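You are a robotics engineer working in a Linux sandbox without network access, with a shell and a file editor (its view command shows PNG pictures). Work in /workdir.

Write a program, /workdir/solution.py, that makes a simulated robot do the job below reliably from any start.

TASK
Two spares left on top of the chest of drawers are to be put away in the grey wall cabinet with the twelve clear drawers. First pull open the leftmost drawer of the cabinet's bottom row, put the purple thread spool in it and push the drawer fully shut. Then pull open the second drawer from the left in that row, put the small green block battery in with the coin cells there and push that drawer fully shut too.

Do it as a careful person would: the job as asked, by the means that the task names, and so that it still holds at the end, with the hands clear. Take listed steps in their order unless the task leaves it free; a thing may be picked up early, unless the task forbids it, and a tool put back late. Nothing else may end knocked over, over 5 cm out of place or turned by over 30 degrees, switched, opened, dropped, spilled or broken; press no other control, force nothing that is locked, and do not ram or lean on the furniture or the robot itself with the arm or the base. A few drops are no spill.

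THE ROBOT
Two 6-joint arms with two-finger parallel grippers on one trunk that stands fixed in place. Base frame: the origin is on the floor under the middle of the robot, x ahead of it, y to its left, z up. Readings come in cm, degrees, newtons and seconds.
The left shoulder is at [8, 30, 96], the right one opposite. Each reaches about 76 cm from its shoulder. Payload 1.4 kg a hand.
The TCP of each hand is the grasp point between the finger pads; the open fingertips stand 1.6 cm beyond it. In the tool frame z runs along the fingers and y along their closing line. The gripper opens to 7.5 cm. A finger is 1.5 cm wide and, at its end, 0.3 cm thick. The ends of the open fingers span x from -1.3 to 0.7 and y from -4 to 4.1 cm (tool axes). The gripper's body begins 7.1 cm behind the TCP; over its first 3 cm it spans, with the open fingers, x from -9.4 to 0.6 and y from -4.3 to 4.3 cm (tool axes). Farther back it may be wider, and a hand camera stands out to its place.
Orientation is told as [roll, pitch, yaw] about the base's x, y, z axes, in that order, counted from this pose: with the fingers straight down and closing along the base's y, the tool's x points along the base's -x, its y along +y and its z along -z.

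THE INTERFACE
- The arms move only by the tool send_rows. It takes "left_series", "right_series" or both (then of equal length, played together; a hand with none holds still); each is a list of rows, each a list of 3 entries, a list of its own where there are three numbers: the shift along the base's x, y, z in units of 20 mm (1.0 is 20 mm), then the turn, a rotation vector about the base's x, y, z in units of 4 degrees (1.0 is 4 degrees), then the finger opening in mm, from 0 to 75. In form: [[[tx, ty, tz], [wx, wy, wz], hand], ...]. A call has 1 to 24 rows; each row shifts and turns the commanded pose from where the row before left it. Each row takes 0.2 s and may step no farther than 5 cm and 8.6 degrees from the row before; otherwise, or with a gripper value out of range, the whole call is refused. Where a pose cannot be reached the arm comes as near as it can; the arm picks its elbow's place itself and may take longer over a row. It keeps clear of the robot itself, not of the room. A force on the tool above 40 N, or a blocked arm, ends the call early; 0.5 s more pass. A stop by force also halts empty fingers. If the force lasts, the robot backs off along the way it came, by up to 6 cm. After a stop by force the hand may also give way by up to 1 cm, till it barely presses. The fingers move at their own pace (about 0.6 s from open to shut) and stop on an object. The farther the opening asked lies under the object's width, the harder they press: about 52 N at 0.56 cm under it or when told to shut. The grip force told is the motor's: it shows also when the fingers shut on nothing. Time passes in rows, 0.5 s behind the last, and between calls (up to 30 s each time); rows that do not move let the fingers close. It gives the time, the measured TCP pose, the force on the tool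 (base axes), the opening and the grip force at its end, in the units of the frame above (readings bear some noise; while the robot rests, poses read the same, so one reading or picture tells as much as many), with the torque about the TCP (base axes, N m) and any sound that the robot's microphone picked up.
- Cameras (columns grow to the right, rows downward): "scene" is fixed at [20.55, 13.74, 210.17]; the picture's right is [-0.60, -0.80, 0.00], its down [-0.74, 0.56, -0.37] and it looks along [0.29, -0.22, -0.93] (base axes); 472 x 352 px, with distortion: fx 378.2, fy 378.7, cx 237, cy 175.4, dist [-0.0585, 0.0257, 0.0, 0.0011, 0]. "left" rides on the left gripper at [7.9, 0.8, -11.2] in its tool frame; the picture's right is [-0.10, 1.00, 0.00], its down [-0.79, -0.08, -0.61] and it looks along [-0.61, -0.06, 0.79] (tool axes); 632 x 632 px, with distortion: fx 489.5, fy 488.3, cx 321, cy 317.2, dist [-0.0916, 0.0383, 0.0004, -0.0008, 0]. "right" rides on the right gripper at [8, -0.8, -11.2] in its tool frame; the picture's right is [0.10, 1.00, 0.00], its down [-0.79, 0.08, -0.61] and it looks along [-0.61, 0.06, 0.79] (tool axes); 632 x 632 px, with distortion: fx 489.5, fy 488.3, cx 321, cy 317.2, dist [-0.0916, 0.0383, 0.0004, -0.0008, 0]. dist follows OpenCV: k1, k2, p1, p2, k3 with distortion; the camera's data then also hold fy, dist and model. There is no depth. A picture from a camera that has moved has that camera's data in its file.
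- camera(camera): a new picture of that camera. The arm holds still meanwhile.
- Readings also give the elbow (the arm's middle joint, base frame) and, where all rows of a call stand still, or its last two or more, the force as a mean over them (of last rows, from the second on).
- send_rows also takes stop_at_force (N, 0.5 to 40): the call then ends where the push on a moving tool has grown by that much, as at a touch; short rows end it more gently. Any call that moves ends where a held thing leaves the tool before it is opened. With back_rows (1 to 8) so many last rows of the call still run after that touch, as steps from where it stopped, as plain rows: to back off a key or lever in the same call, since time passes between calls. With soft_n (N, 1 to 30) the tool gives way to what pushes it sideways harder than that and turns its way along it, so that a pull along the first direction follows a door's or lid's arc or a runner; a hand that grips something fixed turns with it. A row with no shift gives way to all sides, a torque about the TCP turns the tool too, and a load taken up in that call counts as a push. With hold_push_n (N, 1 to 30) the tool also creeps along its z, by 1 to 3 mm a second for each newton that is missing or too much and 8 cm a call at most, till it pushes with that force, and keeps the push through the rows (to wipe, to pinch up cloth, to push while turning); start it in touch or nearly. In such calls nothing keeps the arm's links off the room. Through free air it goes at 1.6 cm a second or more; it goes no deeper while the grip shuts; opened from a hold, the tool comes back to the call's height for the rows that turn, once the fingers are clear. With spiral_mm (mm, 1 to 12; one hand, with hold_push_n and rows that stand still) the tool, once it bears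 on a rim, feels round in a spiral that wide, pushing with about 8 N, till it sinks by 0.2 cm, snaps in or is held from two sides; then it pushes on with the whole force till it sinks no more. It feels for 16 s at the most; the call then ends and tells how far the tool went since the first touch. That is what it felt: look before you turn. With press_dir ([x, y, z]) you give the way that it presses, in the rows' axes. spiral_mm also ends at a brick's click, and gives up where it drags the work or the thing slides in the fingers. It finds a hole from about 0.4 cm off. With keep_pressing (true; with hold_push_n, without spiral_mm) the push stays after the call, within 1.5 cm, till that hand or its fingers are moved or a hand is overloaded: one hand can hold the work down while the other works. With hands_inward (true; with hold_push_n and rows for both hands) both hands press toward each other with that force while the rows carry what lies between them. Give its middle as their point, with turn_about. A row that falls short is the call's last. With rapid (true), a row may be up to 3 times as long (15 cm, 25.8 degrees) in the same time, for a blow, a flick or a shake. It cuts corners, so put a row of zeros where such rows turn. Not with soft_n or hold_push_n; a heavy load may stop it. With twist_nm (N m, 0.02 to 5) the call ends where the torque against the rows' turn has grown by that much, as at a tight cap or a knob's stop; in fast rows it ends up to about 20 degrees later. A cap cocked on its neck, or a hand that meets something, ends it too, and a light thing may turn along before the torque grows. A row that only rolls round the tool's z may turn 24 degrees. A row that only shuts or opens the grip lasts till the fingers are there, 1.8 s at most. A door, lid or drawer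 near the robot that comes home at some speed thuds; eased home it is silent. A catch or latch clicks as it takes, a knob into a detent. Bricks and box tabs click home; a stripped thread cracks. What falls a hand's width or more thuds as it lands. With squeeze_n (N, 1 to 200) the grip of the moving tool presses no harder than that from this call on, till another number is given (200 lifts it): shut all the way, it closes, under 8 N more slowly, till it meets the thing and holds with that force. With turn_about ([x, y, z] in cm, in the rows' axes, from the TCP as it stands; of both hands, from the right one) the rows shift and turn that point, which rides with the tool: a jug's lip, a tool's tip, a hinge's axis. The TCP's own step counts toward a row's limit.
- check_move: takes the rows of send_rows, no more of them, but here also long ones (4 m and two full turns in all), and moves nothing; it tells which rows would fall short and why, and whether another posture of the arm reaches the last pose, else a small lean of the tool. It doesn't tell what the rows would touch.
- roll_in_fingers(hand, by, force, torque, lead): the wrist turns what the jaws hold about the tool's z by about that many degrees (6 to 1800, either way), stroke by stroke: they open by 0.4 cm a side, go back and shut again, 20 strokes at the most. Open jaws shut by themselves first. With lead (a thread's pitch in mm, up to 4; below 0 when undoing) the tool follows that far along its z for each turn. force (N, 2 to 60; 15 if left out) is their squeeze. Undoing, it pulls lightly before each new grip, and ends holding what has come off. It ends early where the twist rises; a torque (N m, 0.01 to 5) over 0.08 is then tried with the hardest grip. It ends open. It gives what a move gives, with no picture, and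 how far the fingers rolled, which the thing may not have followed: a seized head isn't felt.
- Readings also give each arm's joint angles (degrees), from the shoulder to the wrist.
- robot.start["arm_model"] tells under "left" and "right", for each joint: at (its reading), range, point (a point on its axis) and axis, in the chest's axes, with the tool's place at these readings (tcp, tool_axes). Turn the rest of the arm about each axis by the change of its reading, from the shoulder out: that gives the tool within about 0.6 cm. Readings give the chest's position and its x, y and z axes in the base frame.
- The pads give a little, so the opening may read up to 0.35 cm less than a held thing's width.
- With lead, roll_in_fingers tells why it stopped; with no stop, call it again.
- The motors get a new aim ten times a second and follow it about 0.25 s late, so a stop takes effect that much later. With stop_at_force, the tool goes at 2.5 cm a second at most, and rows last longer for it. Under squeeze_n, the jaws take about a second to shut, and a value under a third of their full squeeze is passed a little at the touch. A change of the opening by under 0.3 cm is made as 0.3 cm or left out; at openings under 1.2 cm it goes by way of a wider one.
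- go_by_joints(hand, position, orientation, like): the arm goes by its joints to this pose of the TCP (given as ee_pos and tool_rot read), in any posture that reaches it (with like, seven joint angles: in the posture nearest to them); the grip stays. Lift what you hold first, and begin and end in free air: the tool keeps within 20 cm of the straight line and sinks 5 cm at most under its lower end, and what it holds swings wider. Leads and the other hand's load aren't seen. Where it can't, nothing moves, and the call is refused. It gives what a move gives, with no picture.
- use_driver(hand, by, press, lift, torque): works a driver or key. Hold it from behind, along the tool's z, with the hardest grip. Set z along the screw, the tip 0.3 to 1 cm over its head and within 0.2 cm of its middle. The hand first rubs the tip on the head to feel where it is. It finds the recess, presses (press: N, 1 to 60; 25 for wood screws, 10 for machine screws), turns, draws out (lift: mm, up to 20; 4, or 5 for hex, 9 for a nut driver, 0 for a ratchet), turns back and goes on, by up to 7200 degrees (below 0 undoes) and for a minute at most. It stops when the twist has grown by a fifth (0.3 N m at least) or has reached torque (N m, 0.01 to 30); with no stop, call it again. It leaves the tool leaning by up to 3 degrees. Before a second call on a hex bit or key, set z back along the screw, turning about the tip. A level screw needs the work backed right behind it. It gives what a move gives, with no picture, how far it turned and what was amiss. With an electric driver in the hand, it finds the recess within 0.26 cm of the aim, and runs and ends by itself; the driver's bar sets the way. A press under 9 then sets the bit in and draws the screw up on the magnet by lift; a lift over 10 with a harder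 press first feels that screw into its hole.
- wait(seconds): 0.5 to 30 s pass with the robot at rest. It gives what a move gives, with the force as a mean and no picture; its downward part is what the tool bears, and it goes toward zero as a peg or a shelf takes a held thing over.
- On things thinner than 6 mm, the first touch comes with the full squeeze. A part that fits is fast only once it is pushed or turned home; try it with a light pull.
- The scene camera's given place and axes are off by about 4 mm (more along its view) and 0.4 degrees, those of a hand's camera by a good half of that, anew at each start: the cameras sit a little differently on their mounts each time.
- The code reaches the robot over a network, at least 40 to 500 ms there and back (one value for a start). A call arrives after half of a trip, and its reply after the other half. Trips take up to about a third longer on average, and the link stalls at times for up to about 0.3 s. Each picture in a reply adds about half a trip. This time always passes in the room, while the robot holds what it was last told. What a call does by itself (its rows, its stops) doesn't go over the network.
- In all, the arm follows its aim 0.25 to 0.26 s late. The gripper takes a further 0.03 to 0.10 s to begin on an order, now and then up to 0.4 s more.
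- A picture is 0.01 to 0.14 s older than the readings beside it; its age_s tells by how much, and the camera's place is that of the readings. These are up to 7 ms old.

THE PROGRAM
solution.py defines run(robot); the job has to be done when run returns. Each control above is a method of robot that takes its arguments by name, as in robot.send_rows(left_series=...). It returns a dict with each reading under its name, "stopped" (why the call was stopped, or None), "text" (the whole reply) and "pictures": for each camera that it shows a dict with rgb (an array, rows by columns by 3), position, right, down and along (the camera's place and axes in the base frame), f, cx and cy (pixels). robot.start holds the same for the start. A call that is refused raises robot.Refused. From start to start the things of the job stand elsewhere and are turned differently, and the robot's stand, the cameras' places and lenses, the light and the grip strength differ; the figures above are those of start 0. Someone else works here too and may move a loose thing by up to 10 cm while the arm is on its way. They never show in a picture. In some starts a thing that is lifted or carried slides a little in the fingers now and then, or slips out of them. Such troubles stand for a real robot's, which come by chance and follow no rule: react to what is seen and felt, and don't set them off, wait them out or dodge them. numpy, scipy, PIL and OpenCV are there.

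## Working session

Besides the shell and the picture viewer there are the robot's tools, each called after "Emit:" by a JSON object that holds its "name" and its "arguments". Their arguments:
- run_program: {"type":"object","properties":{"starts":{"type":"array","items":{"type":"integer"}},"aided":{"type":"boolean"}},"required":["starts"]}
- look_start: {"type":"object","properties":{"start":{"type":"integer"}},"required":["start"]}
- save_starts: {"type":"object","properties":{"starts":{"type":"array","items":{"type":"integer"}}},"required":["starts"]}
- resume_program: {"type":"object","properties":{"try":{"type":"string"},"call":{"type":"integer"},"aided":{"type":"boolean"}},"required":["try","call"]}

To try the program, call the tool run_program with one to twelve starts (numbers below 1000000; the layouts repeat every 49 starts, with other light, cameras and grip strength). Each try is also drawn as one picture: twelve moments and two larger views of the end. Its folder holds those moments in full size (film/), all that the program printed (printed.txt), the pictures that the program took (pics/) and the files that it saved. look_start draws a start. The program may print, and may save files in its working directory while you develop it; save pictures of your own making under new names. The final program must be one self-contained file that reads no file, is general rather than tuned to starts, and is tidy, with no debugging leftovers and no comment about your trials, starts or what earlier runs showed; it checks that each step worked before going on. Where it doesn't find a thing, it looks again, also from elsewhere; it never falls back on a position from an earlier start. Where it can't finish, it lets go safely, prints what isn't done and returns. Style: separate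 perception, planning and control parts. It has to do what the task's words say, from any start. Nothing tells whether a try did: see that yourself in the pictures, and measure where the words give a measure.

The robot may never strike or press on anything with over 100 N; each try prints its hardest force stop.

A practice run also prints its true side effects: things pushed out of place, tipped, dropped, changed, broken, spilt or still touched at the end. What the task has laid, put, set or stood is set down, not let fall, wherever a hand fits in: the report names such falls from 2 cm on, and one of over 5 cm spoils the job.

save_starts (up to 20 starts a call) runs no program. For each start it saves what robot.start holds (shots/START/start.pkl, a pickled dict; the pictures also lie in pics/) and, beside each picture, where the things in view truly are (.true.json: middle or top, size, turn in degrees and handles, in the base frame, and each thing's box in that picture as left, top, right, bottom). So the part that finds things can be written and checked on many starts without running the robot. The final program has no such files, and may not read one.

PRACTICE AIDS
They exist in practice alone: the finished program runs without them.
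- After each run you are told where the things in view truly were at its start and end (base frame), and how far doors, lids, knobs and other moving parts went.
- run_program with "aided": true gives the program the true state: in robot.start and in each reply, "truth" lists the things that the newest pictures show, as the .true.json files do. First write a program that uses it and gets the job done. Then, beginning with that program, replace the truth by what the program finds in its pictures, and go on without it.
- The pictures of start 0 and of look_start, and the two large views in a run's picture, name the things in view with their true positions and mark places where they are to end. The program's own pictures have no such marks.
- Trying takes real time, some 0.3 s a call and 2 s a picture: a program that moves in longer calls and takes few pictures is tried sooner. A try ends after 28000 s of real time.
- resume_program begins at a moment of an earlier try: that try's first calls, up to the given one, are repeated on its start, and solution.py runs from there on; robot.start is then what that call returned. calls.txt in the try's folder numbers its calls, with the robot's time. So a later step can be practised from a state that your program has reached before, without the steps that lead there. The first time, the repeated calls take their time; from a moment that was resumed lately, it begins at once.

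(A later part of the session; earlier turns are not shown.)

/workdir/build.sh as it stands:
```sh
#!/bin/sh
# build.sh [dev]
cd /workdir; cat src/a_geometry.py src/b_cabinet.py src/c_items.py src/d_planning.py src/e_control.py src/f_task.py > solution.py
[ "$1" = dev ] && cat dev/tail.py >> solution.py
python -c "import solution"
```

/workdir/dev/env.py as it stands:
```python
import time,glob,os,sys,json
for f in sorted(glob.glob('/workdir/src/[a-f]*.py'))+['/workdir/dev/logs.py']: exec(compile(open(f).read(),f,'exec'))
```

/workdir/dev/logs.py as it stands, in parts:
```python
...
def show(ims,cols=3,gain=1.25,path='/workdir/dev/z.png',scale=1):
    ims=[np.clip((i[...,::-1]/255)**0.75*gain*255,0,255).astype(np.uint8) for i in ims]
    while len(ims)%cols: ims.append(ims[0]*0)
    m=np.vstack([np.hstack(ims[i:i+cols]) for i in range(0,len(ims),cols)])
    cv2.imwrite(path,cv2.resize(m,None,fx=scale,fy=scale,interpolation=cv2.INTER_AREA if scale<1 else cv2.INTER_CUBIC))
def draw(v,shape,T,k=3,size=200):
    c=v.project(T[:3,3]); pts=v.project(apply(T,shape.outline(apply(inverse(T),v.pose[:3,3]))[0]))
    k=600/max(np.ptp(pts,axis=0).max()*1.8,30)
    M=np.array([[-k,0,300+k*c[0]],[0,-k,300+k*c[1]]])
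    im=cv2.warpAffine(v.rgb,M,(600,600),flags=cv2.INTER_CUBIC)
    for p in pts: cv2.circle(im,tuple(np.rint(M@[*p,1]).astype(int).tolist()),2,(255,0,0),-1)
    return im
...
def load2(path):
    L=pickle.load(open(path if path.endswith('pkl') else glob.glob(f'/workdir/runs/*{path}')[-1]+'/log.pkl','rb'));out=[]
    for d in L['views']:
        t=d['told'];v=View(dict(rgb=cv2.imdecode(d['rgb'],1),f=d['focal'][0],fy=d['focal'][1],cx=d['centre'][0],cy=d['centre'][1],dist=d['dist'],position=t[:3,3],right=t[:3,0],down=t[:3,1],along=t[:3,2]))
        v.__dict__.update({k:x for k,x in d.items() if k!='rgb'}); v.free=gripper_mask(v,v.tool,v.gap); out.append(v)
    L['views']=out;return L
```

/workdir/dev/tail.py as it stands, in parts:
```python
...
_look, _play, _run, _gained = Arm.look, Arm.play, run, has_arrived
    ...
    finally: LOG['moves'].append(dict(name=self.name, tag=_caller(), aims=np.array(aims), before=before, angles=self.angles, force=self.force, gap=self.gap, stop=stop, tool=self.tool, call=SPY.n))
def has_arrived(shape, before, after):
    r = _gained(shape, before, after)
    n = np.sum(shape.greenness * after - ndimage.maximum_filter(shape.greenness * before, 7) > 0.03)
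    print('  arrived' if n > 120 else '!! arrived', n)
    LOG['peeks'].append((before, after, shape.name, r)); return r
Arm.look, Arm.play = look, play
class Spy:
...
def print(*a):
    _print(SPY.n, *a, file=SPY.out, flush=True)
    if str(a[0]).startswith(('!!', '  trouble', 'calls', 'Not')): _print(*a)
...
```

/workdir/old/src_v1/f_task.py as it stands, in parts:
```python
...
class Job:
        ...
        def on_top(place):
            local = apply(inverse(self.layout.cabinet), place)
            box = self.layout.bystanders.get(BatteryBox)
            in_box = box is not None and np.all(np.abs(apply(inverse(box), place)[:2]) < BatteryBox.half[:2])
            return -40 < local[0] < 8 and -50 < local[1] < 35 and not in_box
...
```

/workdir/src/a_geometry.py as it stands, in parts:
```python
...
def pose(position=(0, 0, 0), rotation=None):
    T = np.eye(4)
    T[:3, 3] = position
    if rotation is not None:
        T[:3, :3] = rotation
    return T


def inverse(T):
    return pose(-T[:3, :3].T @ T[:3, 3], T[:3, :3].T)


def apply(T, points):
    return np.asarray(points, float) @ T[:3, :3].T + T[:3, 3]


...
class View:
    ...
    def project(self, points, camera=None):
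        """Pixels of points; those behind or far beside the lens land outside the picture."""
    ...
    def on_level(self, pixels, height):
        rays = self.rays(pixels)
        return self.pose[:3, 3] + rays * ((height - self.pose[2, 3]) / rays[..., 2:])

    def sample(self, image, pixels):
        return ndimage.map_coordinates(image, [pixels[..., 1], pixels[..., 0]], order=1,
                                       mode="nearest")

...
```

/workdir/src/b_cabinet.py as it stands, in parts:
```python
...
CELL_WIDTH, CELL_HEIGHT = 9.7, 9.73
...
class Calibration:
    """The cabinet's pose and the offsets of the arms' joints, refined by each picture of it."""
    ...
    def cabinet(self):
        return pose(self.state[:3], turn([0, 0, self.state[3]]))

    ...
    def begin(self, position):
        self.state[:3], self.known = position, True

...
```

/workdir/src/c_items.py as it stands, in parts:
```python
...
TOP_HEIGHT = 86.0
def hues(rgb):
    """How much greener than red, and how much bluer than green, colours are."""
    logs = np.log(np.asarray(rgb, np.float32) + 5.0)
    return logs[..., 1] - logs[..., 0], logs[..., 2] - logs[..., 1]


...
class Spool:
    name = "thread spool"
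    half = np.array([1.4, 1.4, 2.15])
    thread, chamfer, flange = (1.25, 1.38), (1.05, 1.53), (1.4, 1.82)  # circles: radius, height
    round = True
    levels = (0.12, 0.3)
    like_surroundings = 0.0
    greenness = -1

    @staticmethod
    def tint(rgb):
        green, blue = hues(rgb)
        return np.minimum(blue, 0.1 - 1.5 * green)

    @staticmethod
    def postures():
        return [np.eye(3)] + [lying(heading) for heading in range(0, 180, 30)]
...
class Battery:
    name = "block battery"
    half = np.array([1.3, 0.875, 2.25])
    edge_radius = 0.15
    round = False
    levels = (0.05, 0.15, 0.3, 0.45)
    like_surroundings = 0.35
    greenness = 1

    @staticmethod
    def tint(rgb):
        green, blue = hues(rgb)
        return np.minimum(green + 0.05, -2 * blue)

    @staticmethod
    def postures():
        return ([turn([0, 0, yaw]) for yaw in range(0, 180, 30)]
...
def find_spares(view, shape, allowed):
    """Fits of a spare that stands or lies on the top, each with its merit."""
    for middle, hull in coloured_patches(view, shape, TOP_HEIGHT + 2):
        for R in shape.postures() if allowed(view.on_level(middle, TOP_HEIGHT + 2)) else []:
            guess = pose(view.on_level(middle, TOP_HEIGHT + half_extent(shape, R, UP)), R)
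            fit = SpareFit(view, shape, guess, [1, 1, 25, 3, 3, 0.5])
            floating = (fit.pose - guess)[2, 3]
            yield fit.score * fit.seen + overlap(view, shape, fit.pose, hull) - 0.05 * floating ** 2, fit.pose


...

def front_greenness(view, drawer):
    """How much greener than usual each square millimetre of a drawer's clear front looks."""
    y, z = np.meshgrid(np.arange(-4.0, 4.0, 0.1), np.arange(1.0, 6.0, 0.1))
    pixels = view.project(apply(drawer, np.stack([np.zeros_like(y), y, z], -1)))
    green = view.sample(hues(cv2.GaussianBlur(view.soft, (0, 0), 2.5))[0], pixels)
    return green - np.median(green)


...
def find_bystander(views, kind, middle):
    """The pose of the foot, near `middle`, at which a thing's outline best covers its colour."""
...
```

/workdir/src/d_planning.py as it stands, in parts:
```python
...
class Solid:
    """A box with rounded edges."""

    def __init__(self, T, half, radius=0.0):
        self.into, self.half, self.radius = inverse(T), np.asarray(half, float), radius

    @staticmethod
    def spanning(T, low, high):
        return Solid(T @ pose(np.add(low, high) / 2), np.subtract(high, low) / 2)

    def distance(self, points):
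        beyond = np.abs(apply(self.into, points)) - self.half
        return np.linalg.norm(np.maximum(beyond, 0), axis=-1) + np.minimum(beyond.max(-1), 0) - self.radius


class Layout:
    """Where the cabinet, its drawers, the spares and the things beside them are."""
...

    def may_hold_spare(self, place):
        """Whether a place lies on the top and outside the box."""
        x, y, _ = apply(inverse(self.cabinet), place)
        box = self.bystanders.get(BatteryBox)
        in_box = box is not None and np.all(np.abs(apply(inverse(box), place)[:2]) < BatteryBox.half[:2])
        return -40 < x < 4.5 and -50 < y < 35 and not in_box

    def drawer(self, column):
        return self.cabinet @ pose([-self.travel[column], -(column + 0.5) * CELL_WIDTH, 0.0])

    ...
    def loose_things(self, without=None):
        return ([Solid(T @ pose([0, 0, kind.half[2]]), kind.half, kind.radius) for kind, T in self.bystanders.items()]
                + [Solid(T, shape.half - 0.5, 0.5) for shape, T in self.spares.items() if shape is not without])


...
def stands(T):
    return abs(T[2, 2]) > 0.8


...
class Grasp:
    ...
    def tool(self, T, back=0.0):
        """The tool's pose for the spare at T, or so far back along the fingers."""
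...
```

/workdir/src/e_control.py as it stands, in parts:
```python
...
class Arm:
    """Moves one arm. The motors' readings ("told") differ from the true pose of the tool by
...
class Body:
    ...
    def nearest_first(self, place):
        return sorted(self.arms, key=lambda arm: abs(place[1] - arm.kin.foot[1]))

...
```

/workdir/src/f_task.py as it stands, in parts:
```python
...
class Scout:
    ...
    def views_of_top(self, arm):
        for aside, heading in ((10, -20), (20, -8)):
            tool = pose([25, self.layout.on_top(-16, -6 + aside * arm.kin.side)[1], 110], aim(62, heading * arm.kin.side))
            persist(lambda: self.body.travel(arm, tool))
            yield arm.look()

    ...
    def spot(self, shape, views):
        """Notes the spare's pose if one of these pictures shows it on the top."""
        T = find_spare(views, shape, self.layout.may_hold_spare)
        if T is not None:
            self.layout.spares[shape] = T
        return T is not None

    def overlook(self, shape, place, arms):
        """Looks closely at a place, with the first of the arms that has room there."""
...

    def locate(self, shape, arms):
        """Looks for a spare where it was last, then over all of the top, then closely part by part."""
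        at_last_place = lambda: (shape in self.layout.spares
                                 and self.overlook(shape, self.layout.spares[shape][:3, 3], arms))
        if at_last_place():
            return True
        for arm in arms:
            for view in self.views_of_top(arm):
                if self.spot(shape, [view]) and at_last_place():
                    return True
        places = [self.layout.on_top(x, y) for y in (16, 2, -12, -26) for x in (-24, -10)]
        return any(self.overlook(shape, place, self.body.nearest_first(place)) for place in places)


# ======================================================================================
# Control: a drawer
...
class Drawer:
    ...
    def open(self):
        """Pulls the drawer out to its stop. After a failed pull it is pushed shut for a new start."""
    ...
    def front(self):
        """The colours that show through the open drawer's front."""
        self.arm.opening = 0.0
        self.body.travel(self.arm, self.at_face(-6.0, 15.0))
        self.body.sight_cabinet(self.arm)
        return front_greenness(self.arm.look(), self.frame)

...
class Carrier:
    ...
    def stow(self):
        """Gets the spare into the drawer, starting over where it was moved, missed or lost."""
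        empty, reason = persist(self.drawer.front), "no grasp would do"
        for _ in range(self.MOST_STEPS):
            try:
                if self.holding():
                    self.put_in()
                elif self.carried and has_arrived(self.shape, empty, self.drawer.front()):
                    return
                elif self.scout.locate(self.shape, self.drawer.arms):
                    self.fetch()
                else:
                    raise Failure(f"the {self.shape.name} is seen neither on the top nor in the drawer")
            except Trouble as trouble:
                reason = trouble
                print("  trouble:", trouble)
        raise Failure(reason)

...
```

View /workdir/dev/z.png

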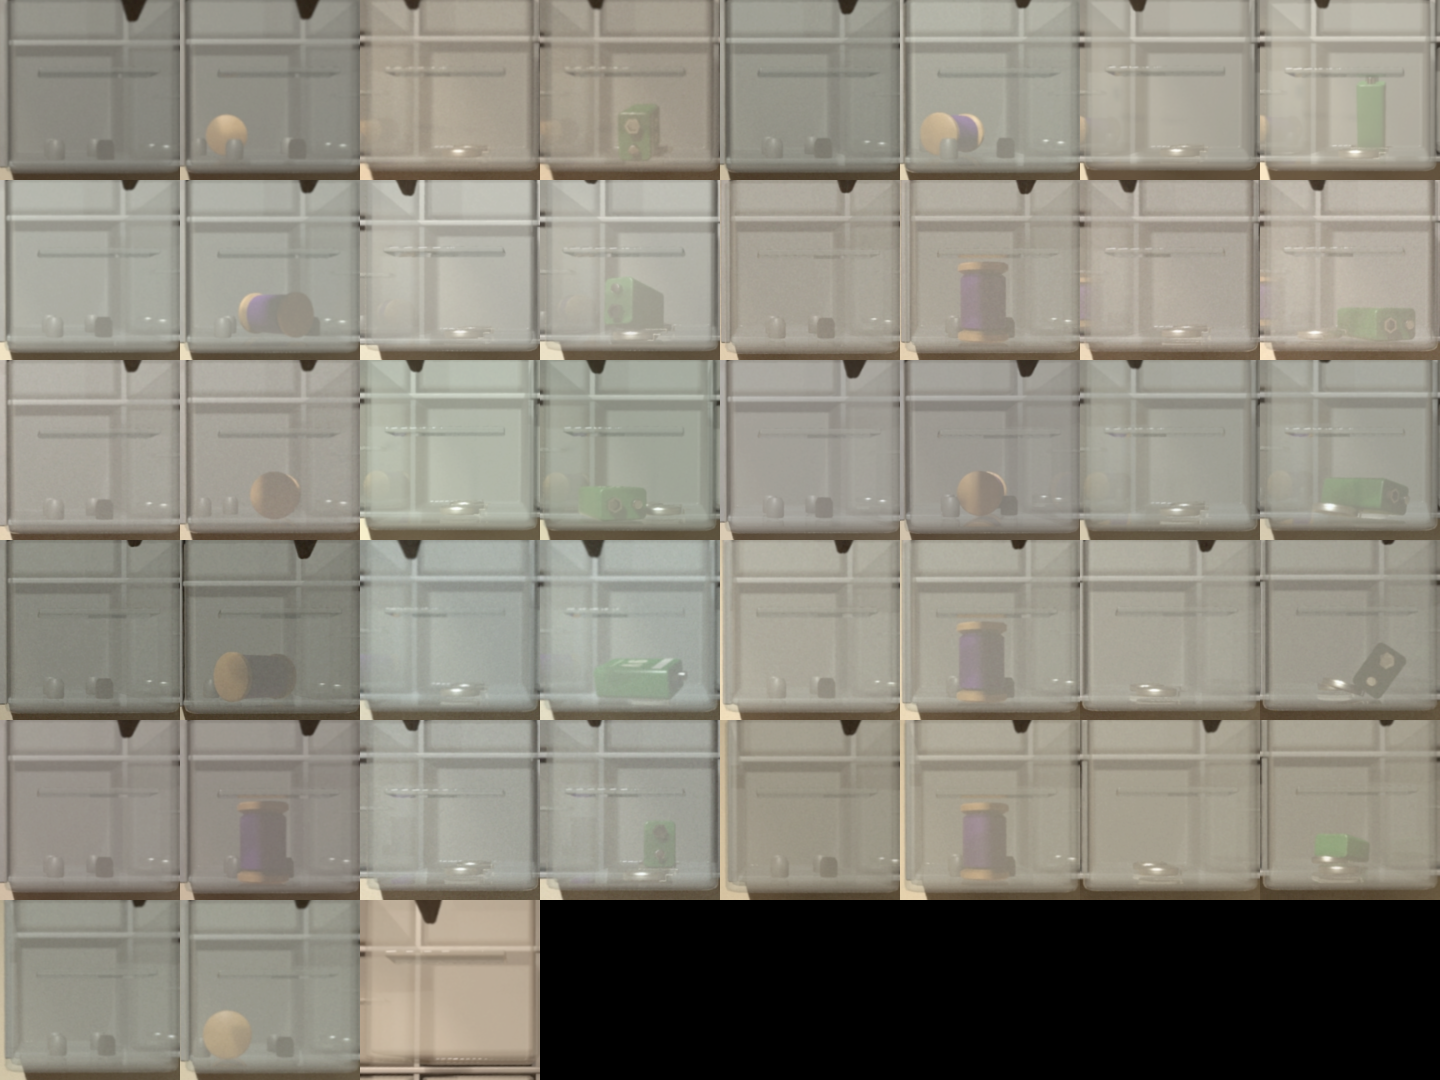

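```bash
cd /workdir; cat > dev/p5.py <<'E'
exec(open('/workdir/dev/env.py').read())
def front_colours(view, drawer):
    y, z = np.meshgrid(np.arange(-3.8, 3.8, 0.1), np.arange(1.0, 5.0, 0.1))
    pixels = view.project(apply(drawer, np.stack([np.zeros_like(y), y, z], -1)))
    soft = cv2.GaussianBlur(view.soft, (0, 0), 2.5)
    layers = [view.sample(layer, pixels) for layer in (*hues(soft), 0.3 * np.log(soft.mean(2) + 5))]
    return np.array([layer - np.median(layer) for layer in layers])
def n_changed(before, after, thr):
    size = (1, 7, 7)
    change = np.maximum(after - ndimage.maximum_filter(before, size), ndimage.minimum_filter(before, size) - after)
    return int(np.sum(change.max(0) > thr))
P=[]
for d in sorted(glob.glob('/workdir/runs/01[45]*')):
    L=load2(d+'/log.pkl'); V=[v for v in L['views'] if v.tag.startswith('front')]
    row=[]
    for v in V[:4]:
        best=min(range(2),key=lambda c:abs((v.cabinet@pose([-12.5,-(c+.5)*CELL_WIDTH,0]))[1,3]-v.tool[1,3]))
        row.append((best,v.name,front_colours(v,v.cabinet@pose([-12.5,-(best+.5)*CELL_WIDTH,0]))))
    for i in (0,2):
        if len(row)>i+1: P.append((os.path.basename(d),row[i][:2],row[i][2],row[i+1][2]))
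for thr in (0.02,0.03,0.04):
    print(thr,'pos',[n_changed(b,a,thr) for _,_,b,a in P])
    neg=[n_changed(p[2],q[2],thr) for p in P for q in P if p is not q and p[1]==q[1]]
    print('   neg',np.percentile(neg,[50,75,90,100]))
E
python dev/p5.py
```

```text
0.02 pos [387, 528, 573, 499, 710, 645, 853, 688, 496, 565, 489, 697, 795, 851, 864, 449, 851, 372, 821, 357, 542]
   neg [  2.5  31.5  59.6 128. ]
0.03 pos [342, 475, 523, 482, 623, 575, 820, 561, 458, 472, 459, 616, 706, 809, 825, 389, 802, 338, 788, 340, 516]
   neg [ 0.  2. 15. 54.]
0.04 pos [315, 388, 493, 461, 388, 496, 745, 474, 364, 400, 427, 546, 644, 750, 751, 236, 740, 298, 724, 310, 491]
   neg [ 0.  0.  0. 16.]
```

```bash
cd /workdir; python - <<'E'
import re
p='src/c_items.py'; s=open(p).read()
a=s.index('def front_greenness'); b=s.index('# ====', a)
s=s[:a]+'''def front_colours(view, drawer):
    """How each square millimetre of a drawer's clear front differs from the rest, in hue and brightness."""
    y, z = np.meshgrid(np.arange(-3.8, 3.8, 0.1), np.arange(1.0, 5.0, 0.1))
    pixels = view.project(apply(drawer, np.stack([np.zeros_like(y), y, z], -1)))
    soft = cv2.GaussianBlur(view.soft, (0, 0), 2.5)
    layers = [view.sample(layer, pixels) for layer in (*hues(soft), 0.3 * np.log(soft.mean(axis=2) + 5))]
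    return np.array([layer - np.median(layer) for layer in layers])


def has_arrived(before, after):
    """Whether something of a spare's size has appeared behind a drawer's front."""
    low, high = ndimage.minimum_filter(before, (1, 7, 7)), ndimage.maximum_filter(before, (1, 7, 7))
    return np.sum(np.maximum(after - high, low - after).max(axis=0) > 0.035) > 90


'''+s[b:]
s=s.replace("    greenness = -1\n","").replace("    greenness = 1\n","")
open(p,'w').write(s)
p='src/f_task.py'; s=open(p).read()
s=s.replace('front_greenness','front_colours').replace('has_arrived(self.shape, empty','has_arrived(empty')
open(p,'w').write(s)
p='dev/tail.py'; s=open(p).read()
a=s.index('def has_arrived'); b=s.index('Arm.look, Arm.play = look')
s=s[:a]+'''def has_arrived(before, after):
    r = _gained(before, after)
    low, high = ndimage.minimum_filter(before, (1, 7, 7)), ndimage.maximum_filter(before, (1, 7, 7))
    n = np.sum(np.maximum(after - high, low - after).max(axis=0) > 0.035)
    print('  arrived' if n > 180 else '!! arrived', n)
    return r
'''+s[b:]
open(p,'w').write(s)
E
./build.sh dev
cat > dev/p6.py <<'E'
exec(open('/workdir/dev/env.py').read())
L=load2('015_start15'); V=L['views']
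ims=[]
cal=Calibration(); cal.begin(V[-1].cabinet[:3,3]); lay=Layout(cal)
views=[v for v in V if v.tag.startswith('views_of_top')][:4]
lay.bystanders[BatteryBox]=find_bystander(views,BatteryBox,lay.on_top(-16,-8))
print(lay.bystanders[BatteryBox][:3,3])
last=max(i for i,v in enumerate(V) if v.tag.startswith('put_in'))
for i,v in enumerate(V):
    if i>last and v.tag.startswith(('overlook','views_of_top')):
        f=sorted(find_spares(v,Battery(),lay.may_hold_spare),key=lambda x:-x[0])
        if f:
            print(i,v.tag[:20],v.name,round(f[0][0],2),f[0][1][:3,3],stands(f[0][1]))
            if f[0][0]>1.1 and len(ims)<6: ims.append(draw(v,Battery(),f[0][1]))
show(ims,scale=0.6)
E
python dev/p6.py
```

```text
[49.45 -9.54 86.  ]
53 views_of_top<locate< right 1.03 [57.64 -1.29 87.24] False
59 overlook<<genexpr><l left 1.16 [ 45.98 -20.53  87.22] False
60 overlook<<lambda><lo left 0.82 [ 55.89 -10.15  87.  ] False
64 views_of_top<locate< right 1.19 [57.29 -1.36 87.38] False
65 overlook<<lambda><lo left 1.08 [ 55.26 -11.11  87.42] False
69 overlook<<genexpr><l left 0.88 [54.59 -5.23 88.17] True
70 overlook<<genexpr><l left 1.03 [ 62.21 -12.68  86.86] False
71 overlook<<genexpr><l left 1.18 [ 46.14 -21.78  87.01] False
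73 overlook<<lambda><lo left 0.92 [ 53.43 -18.98  86.96] False
76 views_of_top<locate< right 0.52 [ 54.78 -16.54  87.5 ] False
77 views_of_top<locate< right 1.08 [56.8  -1.88 88.04] True
83 overlook<<genexpr><l left 1.17 [ 46.32 -21.8   86.62] False
84 overlook<<lambda><lo left 0.82 [ 54.05 -17.94  87.05] False
87 views_of_top<locate< right 0.29 [ 49.8  -17.32  87.9 ] True
88 views_of_top<locate< right 1.04 [57.58 -1.89 86.81] False
94 overlook<<genexpr><l left 1.24 [ 46.39 -20.63  87.34] False
95 overlook<<lambda><lo left 0.98 [ 54.34 -18.24  87.44] False
99 views_of_top<locate< right 1.06 [56.8  -1.99 87.97] True
103 overlook<<genexpr><l left 0.85 [54.73 -5.39 88.28] True
104 overlook<<genexpr><l left 1.03 [ 61.83 -12.62  86.81] False
105 overlook<<genexpr><l left 1.24 [ 46.04 -22.24  86.47] False
107 overlook<<lambda><lo left 0.97 [ 53.82 -18.14  86.89] False
111 views_of_top<locate< right 1.08 [57.55 -1.9  87.  ] False
117 overlook<<genexpr><l left 1.31 [ 46.42 -22.18  86.47] False
119 overlook<<lambda><lo left 0.77 [ 56.36 -12.02  87.4 ] False
123 views_of_top<locate< right 1.08 [56.58 -2.09 88.12] True
129 overlook<<genexpr><l left 1.18 [ 46.46 -21.76  87.05] False
131 overlook<<lambda><lo left 0.97 [ 54.71 -18.42  86.58] False
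135 views_of_top<locate< right 1.08 [56.81 -1.97 88.15] True
139 overlook<<genexpr><l left 0.89 [54.26 -4.81 88.29] True
140 overlook<<genexpr><l left 0.99 [ 62.29 -12.66  87.01] False
141 overlook<<genexpr><l left 1.11 [ 46.1  -20.92  87.44] False
142 overlook<<genexpr><l right 1.03 [58.21  1.96 88.21] True
143 overlook<<genexpr><l right 1.29 [50.7  37.07 87.98] False
149 views_of_top<locate< right 1.18 [57.69 -1.1  87.18] False
150 overlook<<lambda><lo left 0.99 [ 57.18 -12.09  86.98] False
156 overlook<<genexpr><l left 1.14 [ 46.37 -21.05  87.29] False
157 overlook<<genexpr><l right 0.45 [55.06 46.38 87.46] False
158 overlook<<genexpr><l right 0.88 [ 60.05 -10.99  88.23] True
```

View /workdir/dev/z.png

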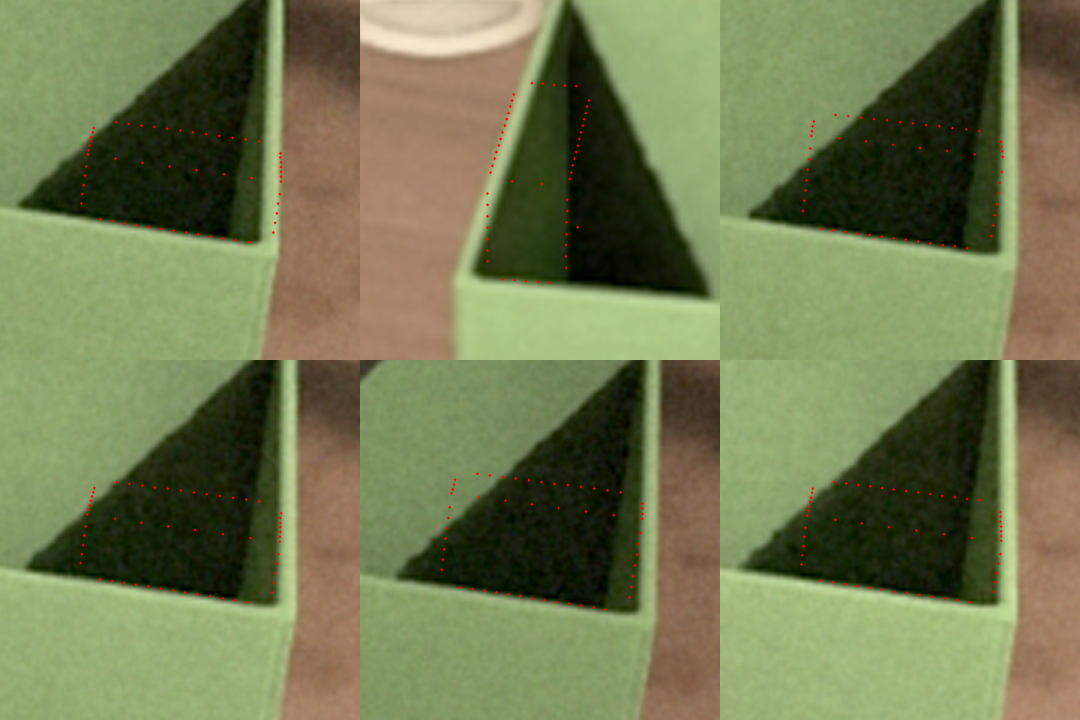

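```bash
cd /workdir; python - <<'E'
p='src/d_planning.py'; s=open(p).read()
a=s.index('    def may_hold_spare'); b=s.index('    def drawer(self')
s=s[:a]+'''    def may_show_spare(self, eye, place):
        """Whether a place lies on the top, and is neither in the box nor hidden by it."""
        x, y, _ = apply(inverse(self.cabinet), place)
        box = self.bystanders.get(BatteryBox)
        hidden = box is not None and Solid.standing(BatteryBox, box).distance(np.linspace(place, eye, 80)).min() < -0.2
        return -40 < x < 4.5 and -50 < y < 35 and not hidden

'''+s[b:]
s=s.replace('''    def distance(self, points):
        beyond''','''    @staticmethod
    def standing(kind, foot):
        return Solid(foot @ pose([0, 0, kind.half[2]]), kind.half, kind.radius)

    def distance(self, points):
        beyond''')
s=s.replace("[Solid(T @ pose([0, 0, kind.half[2]]), kind.half, kind.radius) for kind, T in self.bystanders.items()]","[Solid.standing(kind, foot) for kind, foot in self.bystanders.items()]")
open(p,'w').write(s)
p='src/c_items.py'; s=open(p).read()
s=s.replace("allowed(view.on_level(middle, TOP_HEIGHT + 2))","allowed(view.pose[:3, 3], view.on_level(middle, TOP_HEIGHT + 2))")
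open(p,'w').write(s)
p='src/f_task.py'; s=open(p).read()
s=s.replace('may_hold_spare','may_show_spare')
open(p,'w').write(s)
E
sed -i 's/may_hold_spare/may_show_spare/' dev/p6.py; sed -i 's/if f:$/if f and f[0][0]>0.9:/; s/>1.1 and/>0.9 and/' dev/p6.py; python dev/p6.py; cat dev/f5.py; cat dev/mk.py
```

```text
[49.45 -9.54 86.  ]
143 overlook<<genexpr><l right 1.29 [50.7  37.07 87.98] False
import sys; sys.argv=['x','none']
exec(open('/workdir/dev/ev.py').read())
part=int(os.environ['PART']); S=list(SH.values())[part]
good,false,errs=[],[],{}
seen=set()
for run,vi,kind,t,d in D:
    if kind in('check_hold','follow') or (run,vi) in seen: continue
    seen.add((run,vi)); v=unpack(d)
    ts=[x[3] for x in D if x[0]==run and x[1]==vi and x[3]['name']==S.name]
    near=[x[3] for x in D if x[0]==run and x[3]['name']==S.name and x[3]['centre'][2]<89]
    F=list(find_spares(v,S,lambda p:22<p[0]<70 and -45<p[1]<45))
    isT=lambda T:any(np.linalg.norm(T[:2,3]-n['centre'][:2])<5 for n in near)
    g=[f for f in F if isT(f[1])]; b=[f for f in F if not isT(f[1])]
    if ts and ts[0]['centre'][2]<89 and v.shows(v.project(apply(true_pose(ts[0]),surface_points(S)))).all():
        m,T=max(g,key=lambda f:f[0],default=(0,np.eye(4))); good.append((round(m,2),f'{run[1:3]}_{run[9:]}:{vi}{kind[0]}{"" if stands(T) else "L"}'))
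        if m>1.15 and stands(T): errs.setdefault((kind,v.name),[]).append((T-true_pose(ts[0]))[:3,3])
    if b: m,T=max(b,key=lambda f:f[0]); false.append((round(m,2),f'{run[1:3]}_{run[9:]}:{vi}{kind[0]}',T[:2,3].round().tolist()))
fmt=lambda L:' | '.join(' '.join(map(str,x)) for x in L)
print(S.name,q([g[0] for g in good]),fmt(sorted(good)[:7]),'\n  lying',fmt([g for g in good if g[1][-1]=='L']),'\n  false',fmt(sorted(false)[::-1][:6]))
for k,e in sorted(errs.items()): print('  ',k,len(e),np.mean(e,0),np.std(e,0))
# collects views of the spares with truth -> dev/set.pkl
exec(open('/workdir/dev/env.py').read())
out=[]
for d in sorted(glob.glob('/workdir/runs/0*_start*')):
    if int(os.path.basename(d)[:3])<10 or not os.path.exists(d+'/log.pkl'): continue
    raw=pickle.load(open(d+'/log.pkl','rb')); count={}
    for n,vi,tr in raw['truth']:
        if vi>=len(raw['views']) or not tr: continue
        v=raw['views'][vi]; kind=v['tag'].split('<')[0]
        if kind not in('follow','overlook','check_hold','views_of_top'): continue
        for t in tr:
            if t['name'] in('thread spool','block battery'):
                k=(kind,t['name']); count[k]=count.get(k,0)+1
                if count[k]<=(9 if kind=='follow' else 4): out.append((os.path.basename(d),vi,kind,t,v))
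pickle.dump(out,open('/workdir/dev/set.pkl','wb'))
from collections import Counter
print(Counter((k,t['name']) for _,_,k,t,_ in out)); print(out[-1][3]); print([t for _,_,k,t,_ in out if t['name']=='thread spool'][3])
```

View /workdir/dev/z.png

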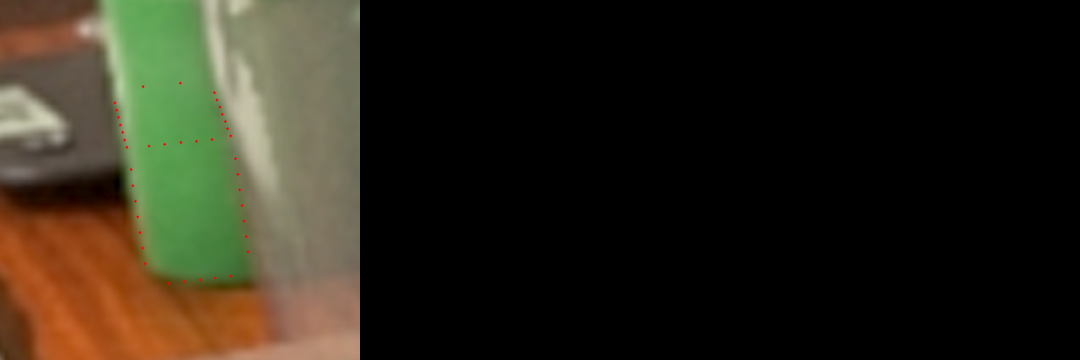

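```bash
cd /workdir; python - <<'E'
p='src/f_task.py'; s=open(p).read()
a=s.index('    def locate(self'); b=s.index('# ====',a)
s=s[:a]+'''    def locate(self, shape, arms):
        """Looks for a spare where it was last, then over all of the top, then closely part by part.
        A find counts once a look at its place confirms it."""
        def confirmed():
            return shape in self.layout.spares and self.overlook(shape, self.layout.spares[shape][:3, 3], arms)

        views = (view for arm in arms for view in self.views_of_top(arm))
        places = [self.layout.on_top(x, y) for y in (16, 2, -12, -26) for x in (-24, -10)]
        return (confirmed()
                or any(self.spot(shape, [view]) and confirmed() for view in views)
                or any(self.overlook(shape, place, self.body.nearest_first(place)) and confirmed()
                       for place in places))


'''+s[b:]
open(p,'w').write(s)
E
./build.sh dev; cp -r src old/src_v4
```

```text
(no output)
```

Emit:
{"name": "run_program", "arguments": {"starts": [9,15,17,18,19,20], "aided": true}}

```text
start 9: the program ran to its end; ended at 263 s after 141 calls; force stops 0; side effects: none; picture: runs/016_start9/film.png
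truly, at the start (base frame, cm): bottom left parts cabinet drawer middle [72.3, 1.6, 117.0], slid to 0.0 (shut 0.0, open 12.5); thread spool middle [45.7, 19.4, 88.1], turned -87.0 degrees; bottom second parts cabinet drawer middle [72.3, -8.1, 117.0], slid to 0.0 (shut 0.0, open 12.5); block battery middle [46.7, -4.5, 88.4], turned -26.0 degrees; steel parts dish middle [49.1, -40.0, 88.1], turned -90.0 degrees; used battery box middle [41.1, -19.0, 90.0], turned -84.0 degrees; flux remover bottle middle [60.8, 12.0, 97.2], turned -70.0 degrees; flux remover bottle trigger middle [59.8, 14.9, 104.0], turned to -0.0 degrees (shut 0.0, open 20.0); top chest drawer middle [51.4, -13.0, 69.1], slid to 0.0 (shut 0.0, open 34.3); water bottle middle [65.8, -5.0, 96.6], turned -90.0 degrees
truly, at the end (base frame, cm): bottom left parts cabinet drawer middle [72.3, 1.6, 117.0], slid to -0.0 (shut 0.0, open 12.5); thread spool middle [73.4, 2.7, 115.6], turned 46.0 degrees; bottom left parts cabinet drawer inside top [72.5, 1.6, 114.2], turned -90.0 degrees; bottom second parts cabinet drawer middle [72.3, -8.1, 117.0], slid to -0.0 (shut 0.0, open 12.5); block battery middle [75.8, -6.5, 115.0], turned -93.0 degrees; bottom second parts cabinet drawer inside top [72.5, -8.1, 114.2], turned -90.0 degrees; used battery box middle [41.1, -19.0, 90.0], turned -84.0 degrees; steel parts dish middle [49.1, -40.0, 88.1], turned -90.0 degrees; flux remover bottle trigger middle [59.8, 14.9, 104.0], turned to -0.0 degrees (shut 0.0, open 20.0); flux remover bottle middle [60.8, 12.0, 97.2], turned -70.0 degrees
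truly, parts that move: bottom left parts cabinet drawer slides from 0 (shut) to 125 (open) mm: 0 at the start, 0 to 124.8 on the way, -0 at the end; bottom second parts cabinet drawer slides from 0 (shut) to 125 (open) mm: 0 at the start, 0 to 124.8 on the way, -0 at the end; flux remover bottle trigger turns from 0 (shut) to 20 (open) degrees: -0 at the start, -0 to -0 on the way, -0 at the end; top chest drawer slides from 0 (shut) to 343 (open) mm: 0 at the start, 0 to 0 on the way, 0 at the end; bottom right parts cabinet drawer slides from 0 (shut) to 125 (open) mm: 0 at the start, 0 to 0 on the way, 0 at the end; middle left parts cabinet drawer slides from 0 (shut) to 125 (open) mm: 0 at the start, 0 to 0 on the way, 0 at the end; middle second parts cabinet drawer slides from 0 (shut) to 125 (open) mm: 0 at the start, 0 to 0 on the way, 0 at the end; bottom third parts cabinet drawer slides from 0 (shut) to 125 (open) mm: 0 at the start, 0 to 0 on the way, 0 at the end
calls 141 robot time 263.2 cpu 15.5

start 15: the program ran to its end; ended at 284 s after 166 calls; force stops 0; side effects: none; picture: runs/016_start15/film.png
truly, at the start (base frame, cm): bottom left parts cabinet drawer middle [72.3, 11.6, 117.0], slid to 0.0 (shut 0.0, open 12.5); thread spool middle [48.9, 19.7, 88.1], turned -7.0 degrees; bottom second parts cabinet drawer middle [72.3, 1.9, 117.0], slid to 0.0 (shut 0.0, open 12.5); block battery middle [38.9, 7.7, 88.4], turned 12.0 degrees; steel parts dish middle [57.0, -30.0, 88.1], turned -90.0 degrees; used battery box middle [49.0, -9.0, 90.0], turned -84.0 degrees; flux remover bottle middle [60.8, 22.0, 97.2], turned -70.0 degrees; top chest drawer middle [51.4, -3.0, 69.1], slid to 0.0 (shut 0.0, open 34.3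); water bottle middle [65.8, 5.0, 96.6], turned -90.0 degrees; socket block switch middle [44.5, 65.5, 78.8], slid to 0.0 (shut 0.0, open 1.2); lid middle [65.8, 5.0, 107.0], turned -90.0 degrees; measuring jug middle [63.0, 67.0, 82.2], turned 30.0 degrees; bottom right parts cabinet drawer middle [72.3, -17.5, 117.0], slid to 0.0 (shut 0.0, open 12.5)
truly, at the end (base frame, cm): bottom left parts cabinet drawer middle [72.3, 11.6, 117.0], slid to -0.0 (shut 0.0, open 12.5); thread spool middle [69.1, 13.8, 115.6], turned -76.0 degrees; bottom second parts cabinet drawer middle [72.3, 1.9, 117.0], slid to -0.0 (shut 0.0, open 12.5); block battery middle [76.1, 4.5, 115.0], turned -89.0 degrees; bottom second parts cabinet drawer inside top [72.5, 1.9, 114.2], turned -90.0 degrees; steel parts dish middle [57.0, -30.0, 88.1], turned -90.0 degrees; used battery box middle [49.0, -9.0, 90.0], turned -84.0 degrees; flux remover bottle middle [60.8, 22.0, 97.2], turned -70.0 degrees
truly, parts that move: bottom left parts cabinet drawer slides from 0 (shut) to 125 (open) mm: 0 at the start, 0 to 124.8 on the way, -0 at the end; bottom second parts cabinet drawer slides from 0 (shut) to 125 (open) mm: 0 at the start, 0 to 124.8 on the way, -0 at the end; top chest drawer slides from 0 (shut) to 343 (open) mm: 0 at the start, 0 to 0 on the way, 0 at the end; socket block switch slides from 0 (shut) to 12 (open) mm: 0 at the start, 0 to 0 on the way, 0 at the end; bottom right parts cabinet drawer slides from 0 (shut) to 125 (open) mm: 0 at the start, 0 to 0 on the way, 0 at the end; bottom third parts cabinet drawer slides from 0 (shut) to 125 (open) mm: 0 at the start, 0 to 0 on the way, 0 at the end; middle right parts cabinet drawer slides from 0 (shut) to 125 (open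) mm: 0 at the start, 0 to 0 on the way, 0 at the end; flux remover bottle trigger turns from 0 (shut) to 20 (open) degrees: -0 at the start, -0 to -0 on the way, -0 at the end
!! call 116 ['stopped in row 9 (left hand): the held thing left the tool; the commanded pose is now the measured one']
  trouble: the left arm was stopped: stopped in row 9 (left hand): the held thing left the tool; the commanded pose is now the measured one
!! arrived 0
calls 166 robot time 284.1 cpu 15.4

start 17: the program ran to its end; ended at 232 s after 145 calls; force stops 0; side effects: none; picture: runs/016_start17/film.png
truly, at the start (base frame, cm): bottom left parts cabinet drawer middle [72.3, 1.6, 117.0], slid to 0.0 (shut 0.0, open 12.5); thread spool middle [42.1, 14.0, 88.1], turned 160.0 degrees; bottom second parts cabinet drawer middle [72.3, -8.1, 117.0], slid to 0.0 (shut 0.0, open 12.5); block battery middle [46.6, -6.4, 88.4], turned 175.0 degrees; used battery box middle [49.3, -19.0, 90.0], turned -84.0 degrees; steel parts dish middle [57.3, -40.0, 88.1], turned -90.0 degrees; flux remover bottle middle [60.8, 12.0, 97.2], turned -70.0 degrees; flux remover bottle trigger middle [59.8, 14.9, 104.0], turned to -0.0 degrees (shut 0.0, open 20.0); top chest drawer middle [51.4, -13.0, 69.1], slid to 0.0 (shut 0.0, open 34.3); measuring jug middle [63.0, 57.0, 82.2], turned 30.0 degrees; water bottle middle [65.8, -5.0, 96.6], turned -90.0 degrees
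truly, at the end (base frame, cm): bottom left parts cabinet drawer middle [72.3, 1.6, 117.0], slid to -0.0 (shut 0.0, open 12.5); thread spool middle [70.3, 1.8, 115.6], turned 92.0 degrees; bottom left parts cabinet drawer inside top [72.5, 1.6, 114.2], turned -90.0 degrees; bottom second parts cabinet drawer middle [72.3, -8.1, 117.0], slid to -0.0 (shut 0.0, open 12.5); block battery middle [69.6, -11.1, 115.5], turned -8.0 degrees; bottom second parts cabinet drawer inside top [72.5, -8.1, 114.2], turned -90.0 degrees; used battery box middle [49.3, -19.0, 90.0], turned -84.0 degrees; flux remover bottle trigger middle [59.8, 14.9, 104.0], turned to -0.0 degrees (shut 0.0, open 20.0); steel parts dish middle [57.3, -40.0, 88.1], turned -90.0 degrees; flux remover bottle middle [60.8, 12.0, 97.2], turned -70.0 degrees
truly, parts that move: bottom left parts cabinet drawer slides from 0 (shut) to 125 (open) mm: 0 at the start, 0 to 124.8 on the way, -0 at the end; bottom second parts cabinet drawer slides from 0 (shut) to 125 (open) mm: 0 at the start, 0 to 124.8 on the way, -0 at the end; flux remover bottle trigger turns from 0 (shut) to 20 (open) degrees: -0 at the start, -0 to -0 on the way, -0 at the end; top chest drawer slides from 0 (shut) to 343 (open) mm: 0 at the start, 0 to 0 on the way, 0 at the end; bottom right parts cabinet drawer slides from 0 (shut) to 125 (open) mm: 0 at the start, 0 to 0 on the way, 0 at the end; middle left parts cabinet drawer slides from 0 (shut) to 125 (open) mm: 0 at the start, 0 to 0 on the way, 0 at the end; middle second parts cabinet drawer slides from 0 (shut) to 125 (open) mm: 0 at the start, 0 to 0 on the way, 0 at the end; top left parts cabinet drawer slides from 0 (shut) to 125 (open) mm: 0 at the start, 0 to 0 on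 the way, 0 at the end
calls 145 robot time 231.9 cpu 14.7

start 18: the program ran to its end; ended at 239 s after 136 calls; force stops 0; side effects: none; picture: runs/016_start18/film.png
truly, at the start (base frame, cm): bottom left parts cabinet drawer middle [72.3, 11.6, 117.0], slid to 0.0 (shut 0.0, open 12.5); thread spool middle [48.6, 18.0, 88.1], turned 98.0 degrees; bottom left parts cabinet drawer inside top [72.4, 11.6, 114.2], turned -90.0 degrees; bottom second parts cabinet drawer middle [72.3, 1.9, 117.0], slid to 0.0 (shut 0.0, open 12.5); block battery middle [38.0, 6.9, 88.4], turned -158.0 degrees; bottom second parts cabinet drawer inside top [72.4, 1.9, 114.2], turned -90.0 degrees; steel parts dish middle [53.8, -33.0, 88.1], turned -90.0 degrees; used battery box middle [45.8, -12.0, 90.0], turned -84.0 degrees; flux remover bottle middle [60.8, 22.0, 97.2], turned -70.0 degrees; flux remover bottle trigger middle [59.8, 24.9, 104.0], turned to -0.0 degrees (shut 0.0, open 20.0); top chest drawer middle [51.4, -3.0, 69.1], slid to 0.0 (shut 0.0, open 34.3); water bottle middle [65.8, 5.0, 96.6], turned -90.0 degrees; lid middle [65.8, 5.0, 107.0], turned -90.0 degrees; measuring jug middle [63.0, 67.0, 82.2], turned 30.0 degrees; bottom right parts cabinet drawer middle [72.3, -17.5, 117.0], slid to 0.0 (shut 0.0, open 12.5)
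truly, at the end (base frame, cm): bottom left parts cabinet drawer middle [72.3, 11.6, 117.0], slid to -0.0 (shut 0.0, open 12.5); thread spool middle [73.5, 11.6, 116.3], turned 113.0 degrees; bottom left parts cabinet drawer inside top [72.5, 11.6, 114.2], turned -90.0 degrees; bottom second parts cabinet drawer middle [72.3, 1.9, 117.0], slid to 0.0 (shut 0.0, open 12.5); block battery middle [69.1, 1.7, 115.4], turned -89.0 degrees; bottom second parts cabinet drawer inside top [72.4, 1.9, 114.2], turned -90.0 degrees; used battery box middle [45.8, -12.0, 90.0], turned -84.0 degrees; flux remover bottle trigger middle [59.8, 24.9, 104.0], turned to -0.0 degrees (shut 0.0, open 20.0); steel parts dish middle [53.8, -33.0, 88.1], turned -90.0 degrees; flux remover bottle middle [60.8, 22.0, 97.2], turned -70.0 degrees
truly, parts that move: bottom left parts cabinet drawer slides from 0 (shut) to 125 (open) mm: 0 at the start, 0 to 124.8 on the way, -0 at the end; bottom second parts cabinet drawer slides from 0 (shut) to 125 (open) mm: 0 at the start, 0 to 124.8 on the way, 0 at the end; flux remover bottle trigger turns from 0 (shut) to 20 (open) degrees: -0 at the start, -0 to -0 on the way, -0 at the end; top chest drawer slides from 0 (shut) to 343 (open) mm: 0 at the start, 0 to 0 on the way, 0 at the end; bottom right parts cabinet drawer slides from 0 (shut) to 125 (open) mm: 0 at the start, 0 to 0 on the way, 0 at the end; bottom third parts cabinet drawer slides from 0 (shut) to 125 (open) mm: 0 at the start, 0 to 0 on the way, 0 at the end; middle right parts cabinet drawer slides from 0 (shut) to 125 (open) mm: 0 at the start, 0 to 0 on the way, 0 at the end; middle left parts cabinet drawer slides from 0 (shut) to 125 (open) mm: 0 at the start, 0 to 0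 on the way, 0 at the end
calls 136 robot time 238.4 cpu 14.1

start 19: the program ran to its end; ended at 264 s after 138 calls; force stops 0; side effects: none; picture: runs/016_start19/film.png
truly, at the start (base frame, cm): bottom left parts cabinet drawer middle [72.3, 11.6, 117.0], slid to 0.0 (shut 0.0, open 12.5); thread spool middle [48.6, 20.6, 88.1], turned -122.0 degrees; bottom second parts cabinet drawer middle [72.3, 1.9, 117.0], slid to 0.0 (shut 0.0, open 12.5); block battery middle [36.7, 9.0, 88.4], turned -97.0 degrees; steel parts dish middle [53.8, -33.5, 88.1], turned -90.0 degrees; used battery box middle [45.8, -12.5, 90.0], turned -84.0 degrees; flux remover bottle middle [60.8, 22.0, 97.2], turned -70.0 degrees; flux remover bottle trigger middle [59.8, 24.9, 104.0], turned to -0.0 degrees (shut 0.0, open 20.0); top chest drawer middle [51.4, -3.0, 69.1], slid to 0.0 (shut 0.0, open 34.3); water bottle middle [65.8, 5.0, 96.6], turned -90.0 degrees; lid middle [65.8, 5.0, 107.0], turned -90.0 degrees; measuring jug middle [63.0, 67.0, 82.2], turned 30.0 degrees
truly, at the end (base frame, cm): bottom left parts cabinet drawer middle [72.3, 11.6, 117.0], slid to -0.0 (shut 0.0, open 12.5); thread spool middle [68.3, 11.7, 116.3], turned -108.0 degrees; bottom second parts cabinet drawer middle [72.3, 1.9, 117.0], slid to 0.0 (shut 0.0, open 12.5); block battery middle [68.8, 2.2, 115.4], turned -78.0 degrees; bottom second parts cabinet drawer inside top [72.4, 1.9, 114.2], turned -90.0 degrees; flux remover bottle trigger middle [59.8, 24.9, 104.0], turned to -0.0 degrees (shut 0.0, open 20.0); used battery box middle [45.8, -12.5, 90.0], turned -84.0 degrees; steel parts dish middle [53.8, -33.5, 88.1], turned -90.0 degrees; flux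 remover bottle middle [60.8, 22.0, 97.2], turned -70.0 degrees
truly, parts that move: bottom left parts cabinet drawer slides from 0 (shut) to 125 (open) mm: 0 at the start, 0 to 124.8 on the way, -0 at the end; bottom second parts cabinet drawer slides from 0 (shut) to 125 (open) mm: 0 at the start, 0 to 124.8 on the way, 0 at the end; flux remover bottle trigger turns from 0 (shut) to 20 (open) degrees: -0 at the start, -0 to -0 on the way, -0 at the end; top chest drawer slides from 0 (shut) to 343 (open) mm: 0 at the start, 0 to 0 on the way, 0 at the end; bottom right parts cabinet drawer slides from 0 (shut) to 125 (open) mm: 0 at the start, 0 to 0 on the way, 0 at the end; middle right parts cabinet drawer slides from 0 (shut) to 125 (open) mm: 0 at the start, 0 to 0 on the way, 0 at the end; bottom third parts cabinet drawer slides from 0 (shut) to 125 (open) mm: 0 at the start, 0 to 0 on the way, 0 at the end; middle left parts cabinet drawer slides from 0 (shut) to 125 (open) mm: 0 at the start, 0 to 0 on the way, 0 at the end
calls 138 robot time 263.9 cpu 15.4

start 20: the program ran to its end; ended at 267 s after 141 calls; force stops 0; side effects: none; picture: runs/016_start20/film.png
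truly, at the start (base frame, cm): bottom left parts cabinet drawer middle [72.3, 1.6, 117.0], slid to 0.0 (shut 0.0, open 12.5); thread spool middle [45.7, 23.2, 88.1], turned -137.0 degrees; bottom second parts cabinet drawer middle [72.3, -8.1, 117.0], slid to 0.0 (shut 0.0, open 12.5); block battery middle [44.7, -1.2, 88.4], turned -86.0 degrees; used battery box middle [48.8, -19.0, 90.0], turned -84.0 degrees; socket block switch middle [44.5, 55.5, 78.8], slid to 0.0 (shut 0.0, open 1.2); steel parts dish middle [56.8, -40.0, 88.1], turned -90.0 degrees; flux remover bottle middle [60.8, 12.0, 97.2], turned -70.0 degrees; flux remover bottle trigger middle [59.8, 14.9, 104.0], turned to -0.0 degrees (shut 0.0, open 20.0); top chest drawer middle [51.4, -13.0, 69.1], slid to 0.0 (shut 0.0, open 34.3); measuring jug middle [63.0, 57.0, 82.2], turned 30.0 degrees; ultrasonic bath lid middle [19.8, 61.0, 85.1], turned to -0.0 degrees (shut 0.0, open 105.0); ultrasonic bath cord middle [33.7, 65.0, 76.6]; ultrasonic bath middle [18.0, 61.0, 79.8], turned -90.0 degrees; water bottle middle [65.8, -5.0, 96.6], turned -90.0 degrees
truly, at the end (base frame, cm): bottom left parts cabinet drawer middle [72.3, 1.6, 117.0], slid to -0.0 (shut 0.0, open 12.5); thread spool middle [71.6, 2.1, 115.6], turned -157.0 degrees; bottom second parts cabinet drawer middle [72.3, -8.1, 117.0], slid to 0.0 (shut 0.0, open 12.5); block battery middle [68.6, -8.2, 115.4], turned -85.0 degrees; used battery box middle [48.8, -19.0, 90.0], turned -84.0 degrees; flux remover bottle trigger middle [59.8, 14.9, 104.0], turned to -0.0 degrees (shut 0.0, open 20.0); steel parts dish middle [56.8, -40.0, 88.1], turned -90.0 degrees; ultrasonic bath lid middle [19.8, 61.0, 85.1], turned to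 -0.0 degrees (shut 0.0, open 105.0); bath start button middle [12.0, 55.4, 79.6], slid to -0.0 (shut 0.0, open 0.2); flux remover bottle middle [60.8, 12.0, 97.2], turned -70.0 degrees; socket block switch middle [44.5, 55.5, 78.8], slid to 0.0 (shut 0.0, open 1.2); ultrasonic bath middle [18.0, 61.0, 79.8], turned -90.0 degrees
truly, parts that move: bottom left parts cabinet drawer slides from 0 (shut) to 125 (open) mm: 0 at the start, 0 to 124.8 on the way, -0 at the end; bottom second parts cabinet drawer slides from 0 (shut) to 125 (open) mm: 0 at the start, 0 to 124.8 on the way, 0 at the end; socket block switch slides from 0 (shut) to 12 (open) mm: 0 at the start, 0 to 0 on the way, 0 at the end; flux remover bottle trigger turns from 0 (shut) to 20 (open) degrees: -0 at the start, -0 to -0 on the way, -0 at the end; top chest drawer slides from 0 (shut) to 343 (open) mm: 0 at the start, 0 to 0 on the way, 0 at the end; ultrasonic bath lid turns from 0 (shut) to 105 (open) degrees: -0 at the start, -0 to -0 on the way, -0 at the end; middle left parts cabinet drawer slides from 0 (shut) to 125 (open) mm: 0 at the start, 0 to 0 on the way, 0 at the end; middle second parts cabinet drawer slides from 0 (shut) to 125 (open) mm: 0 at the start, 0 to 0 on the way, 0 at the end
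calls 141 robot time 267.1 cpu 16.0
```

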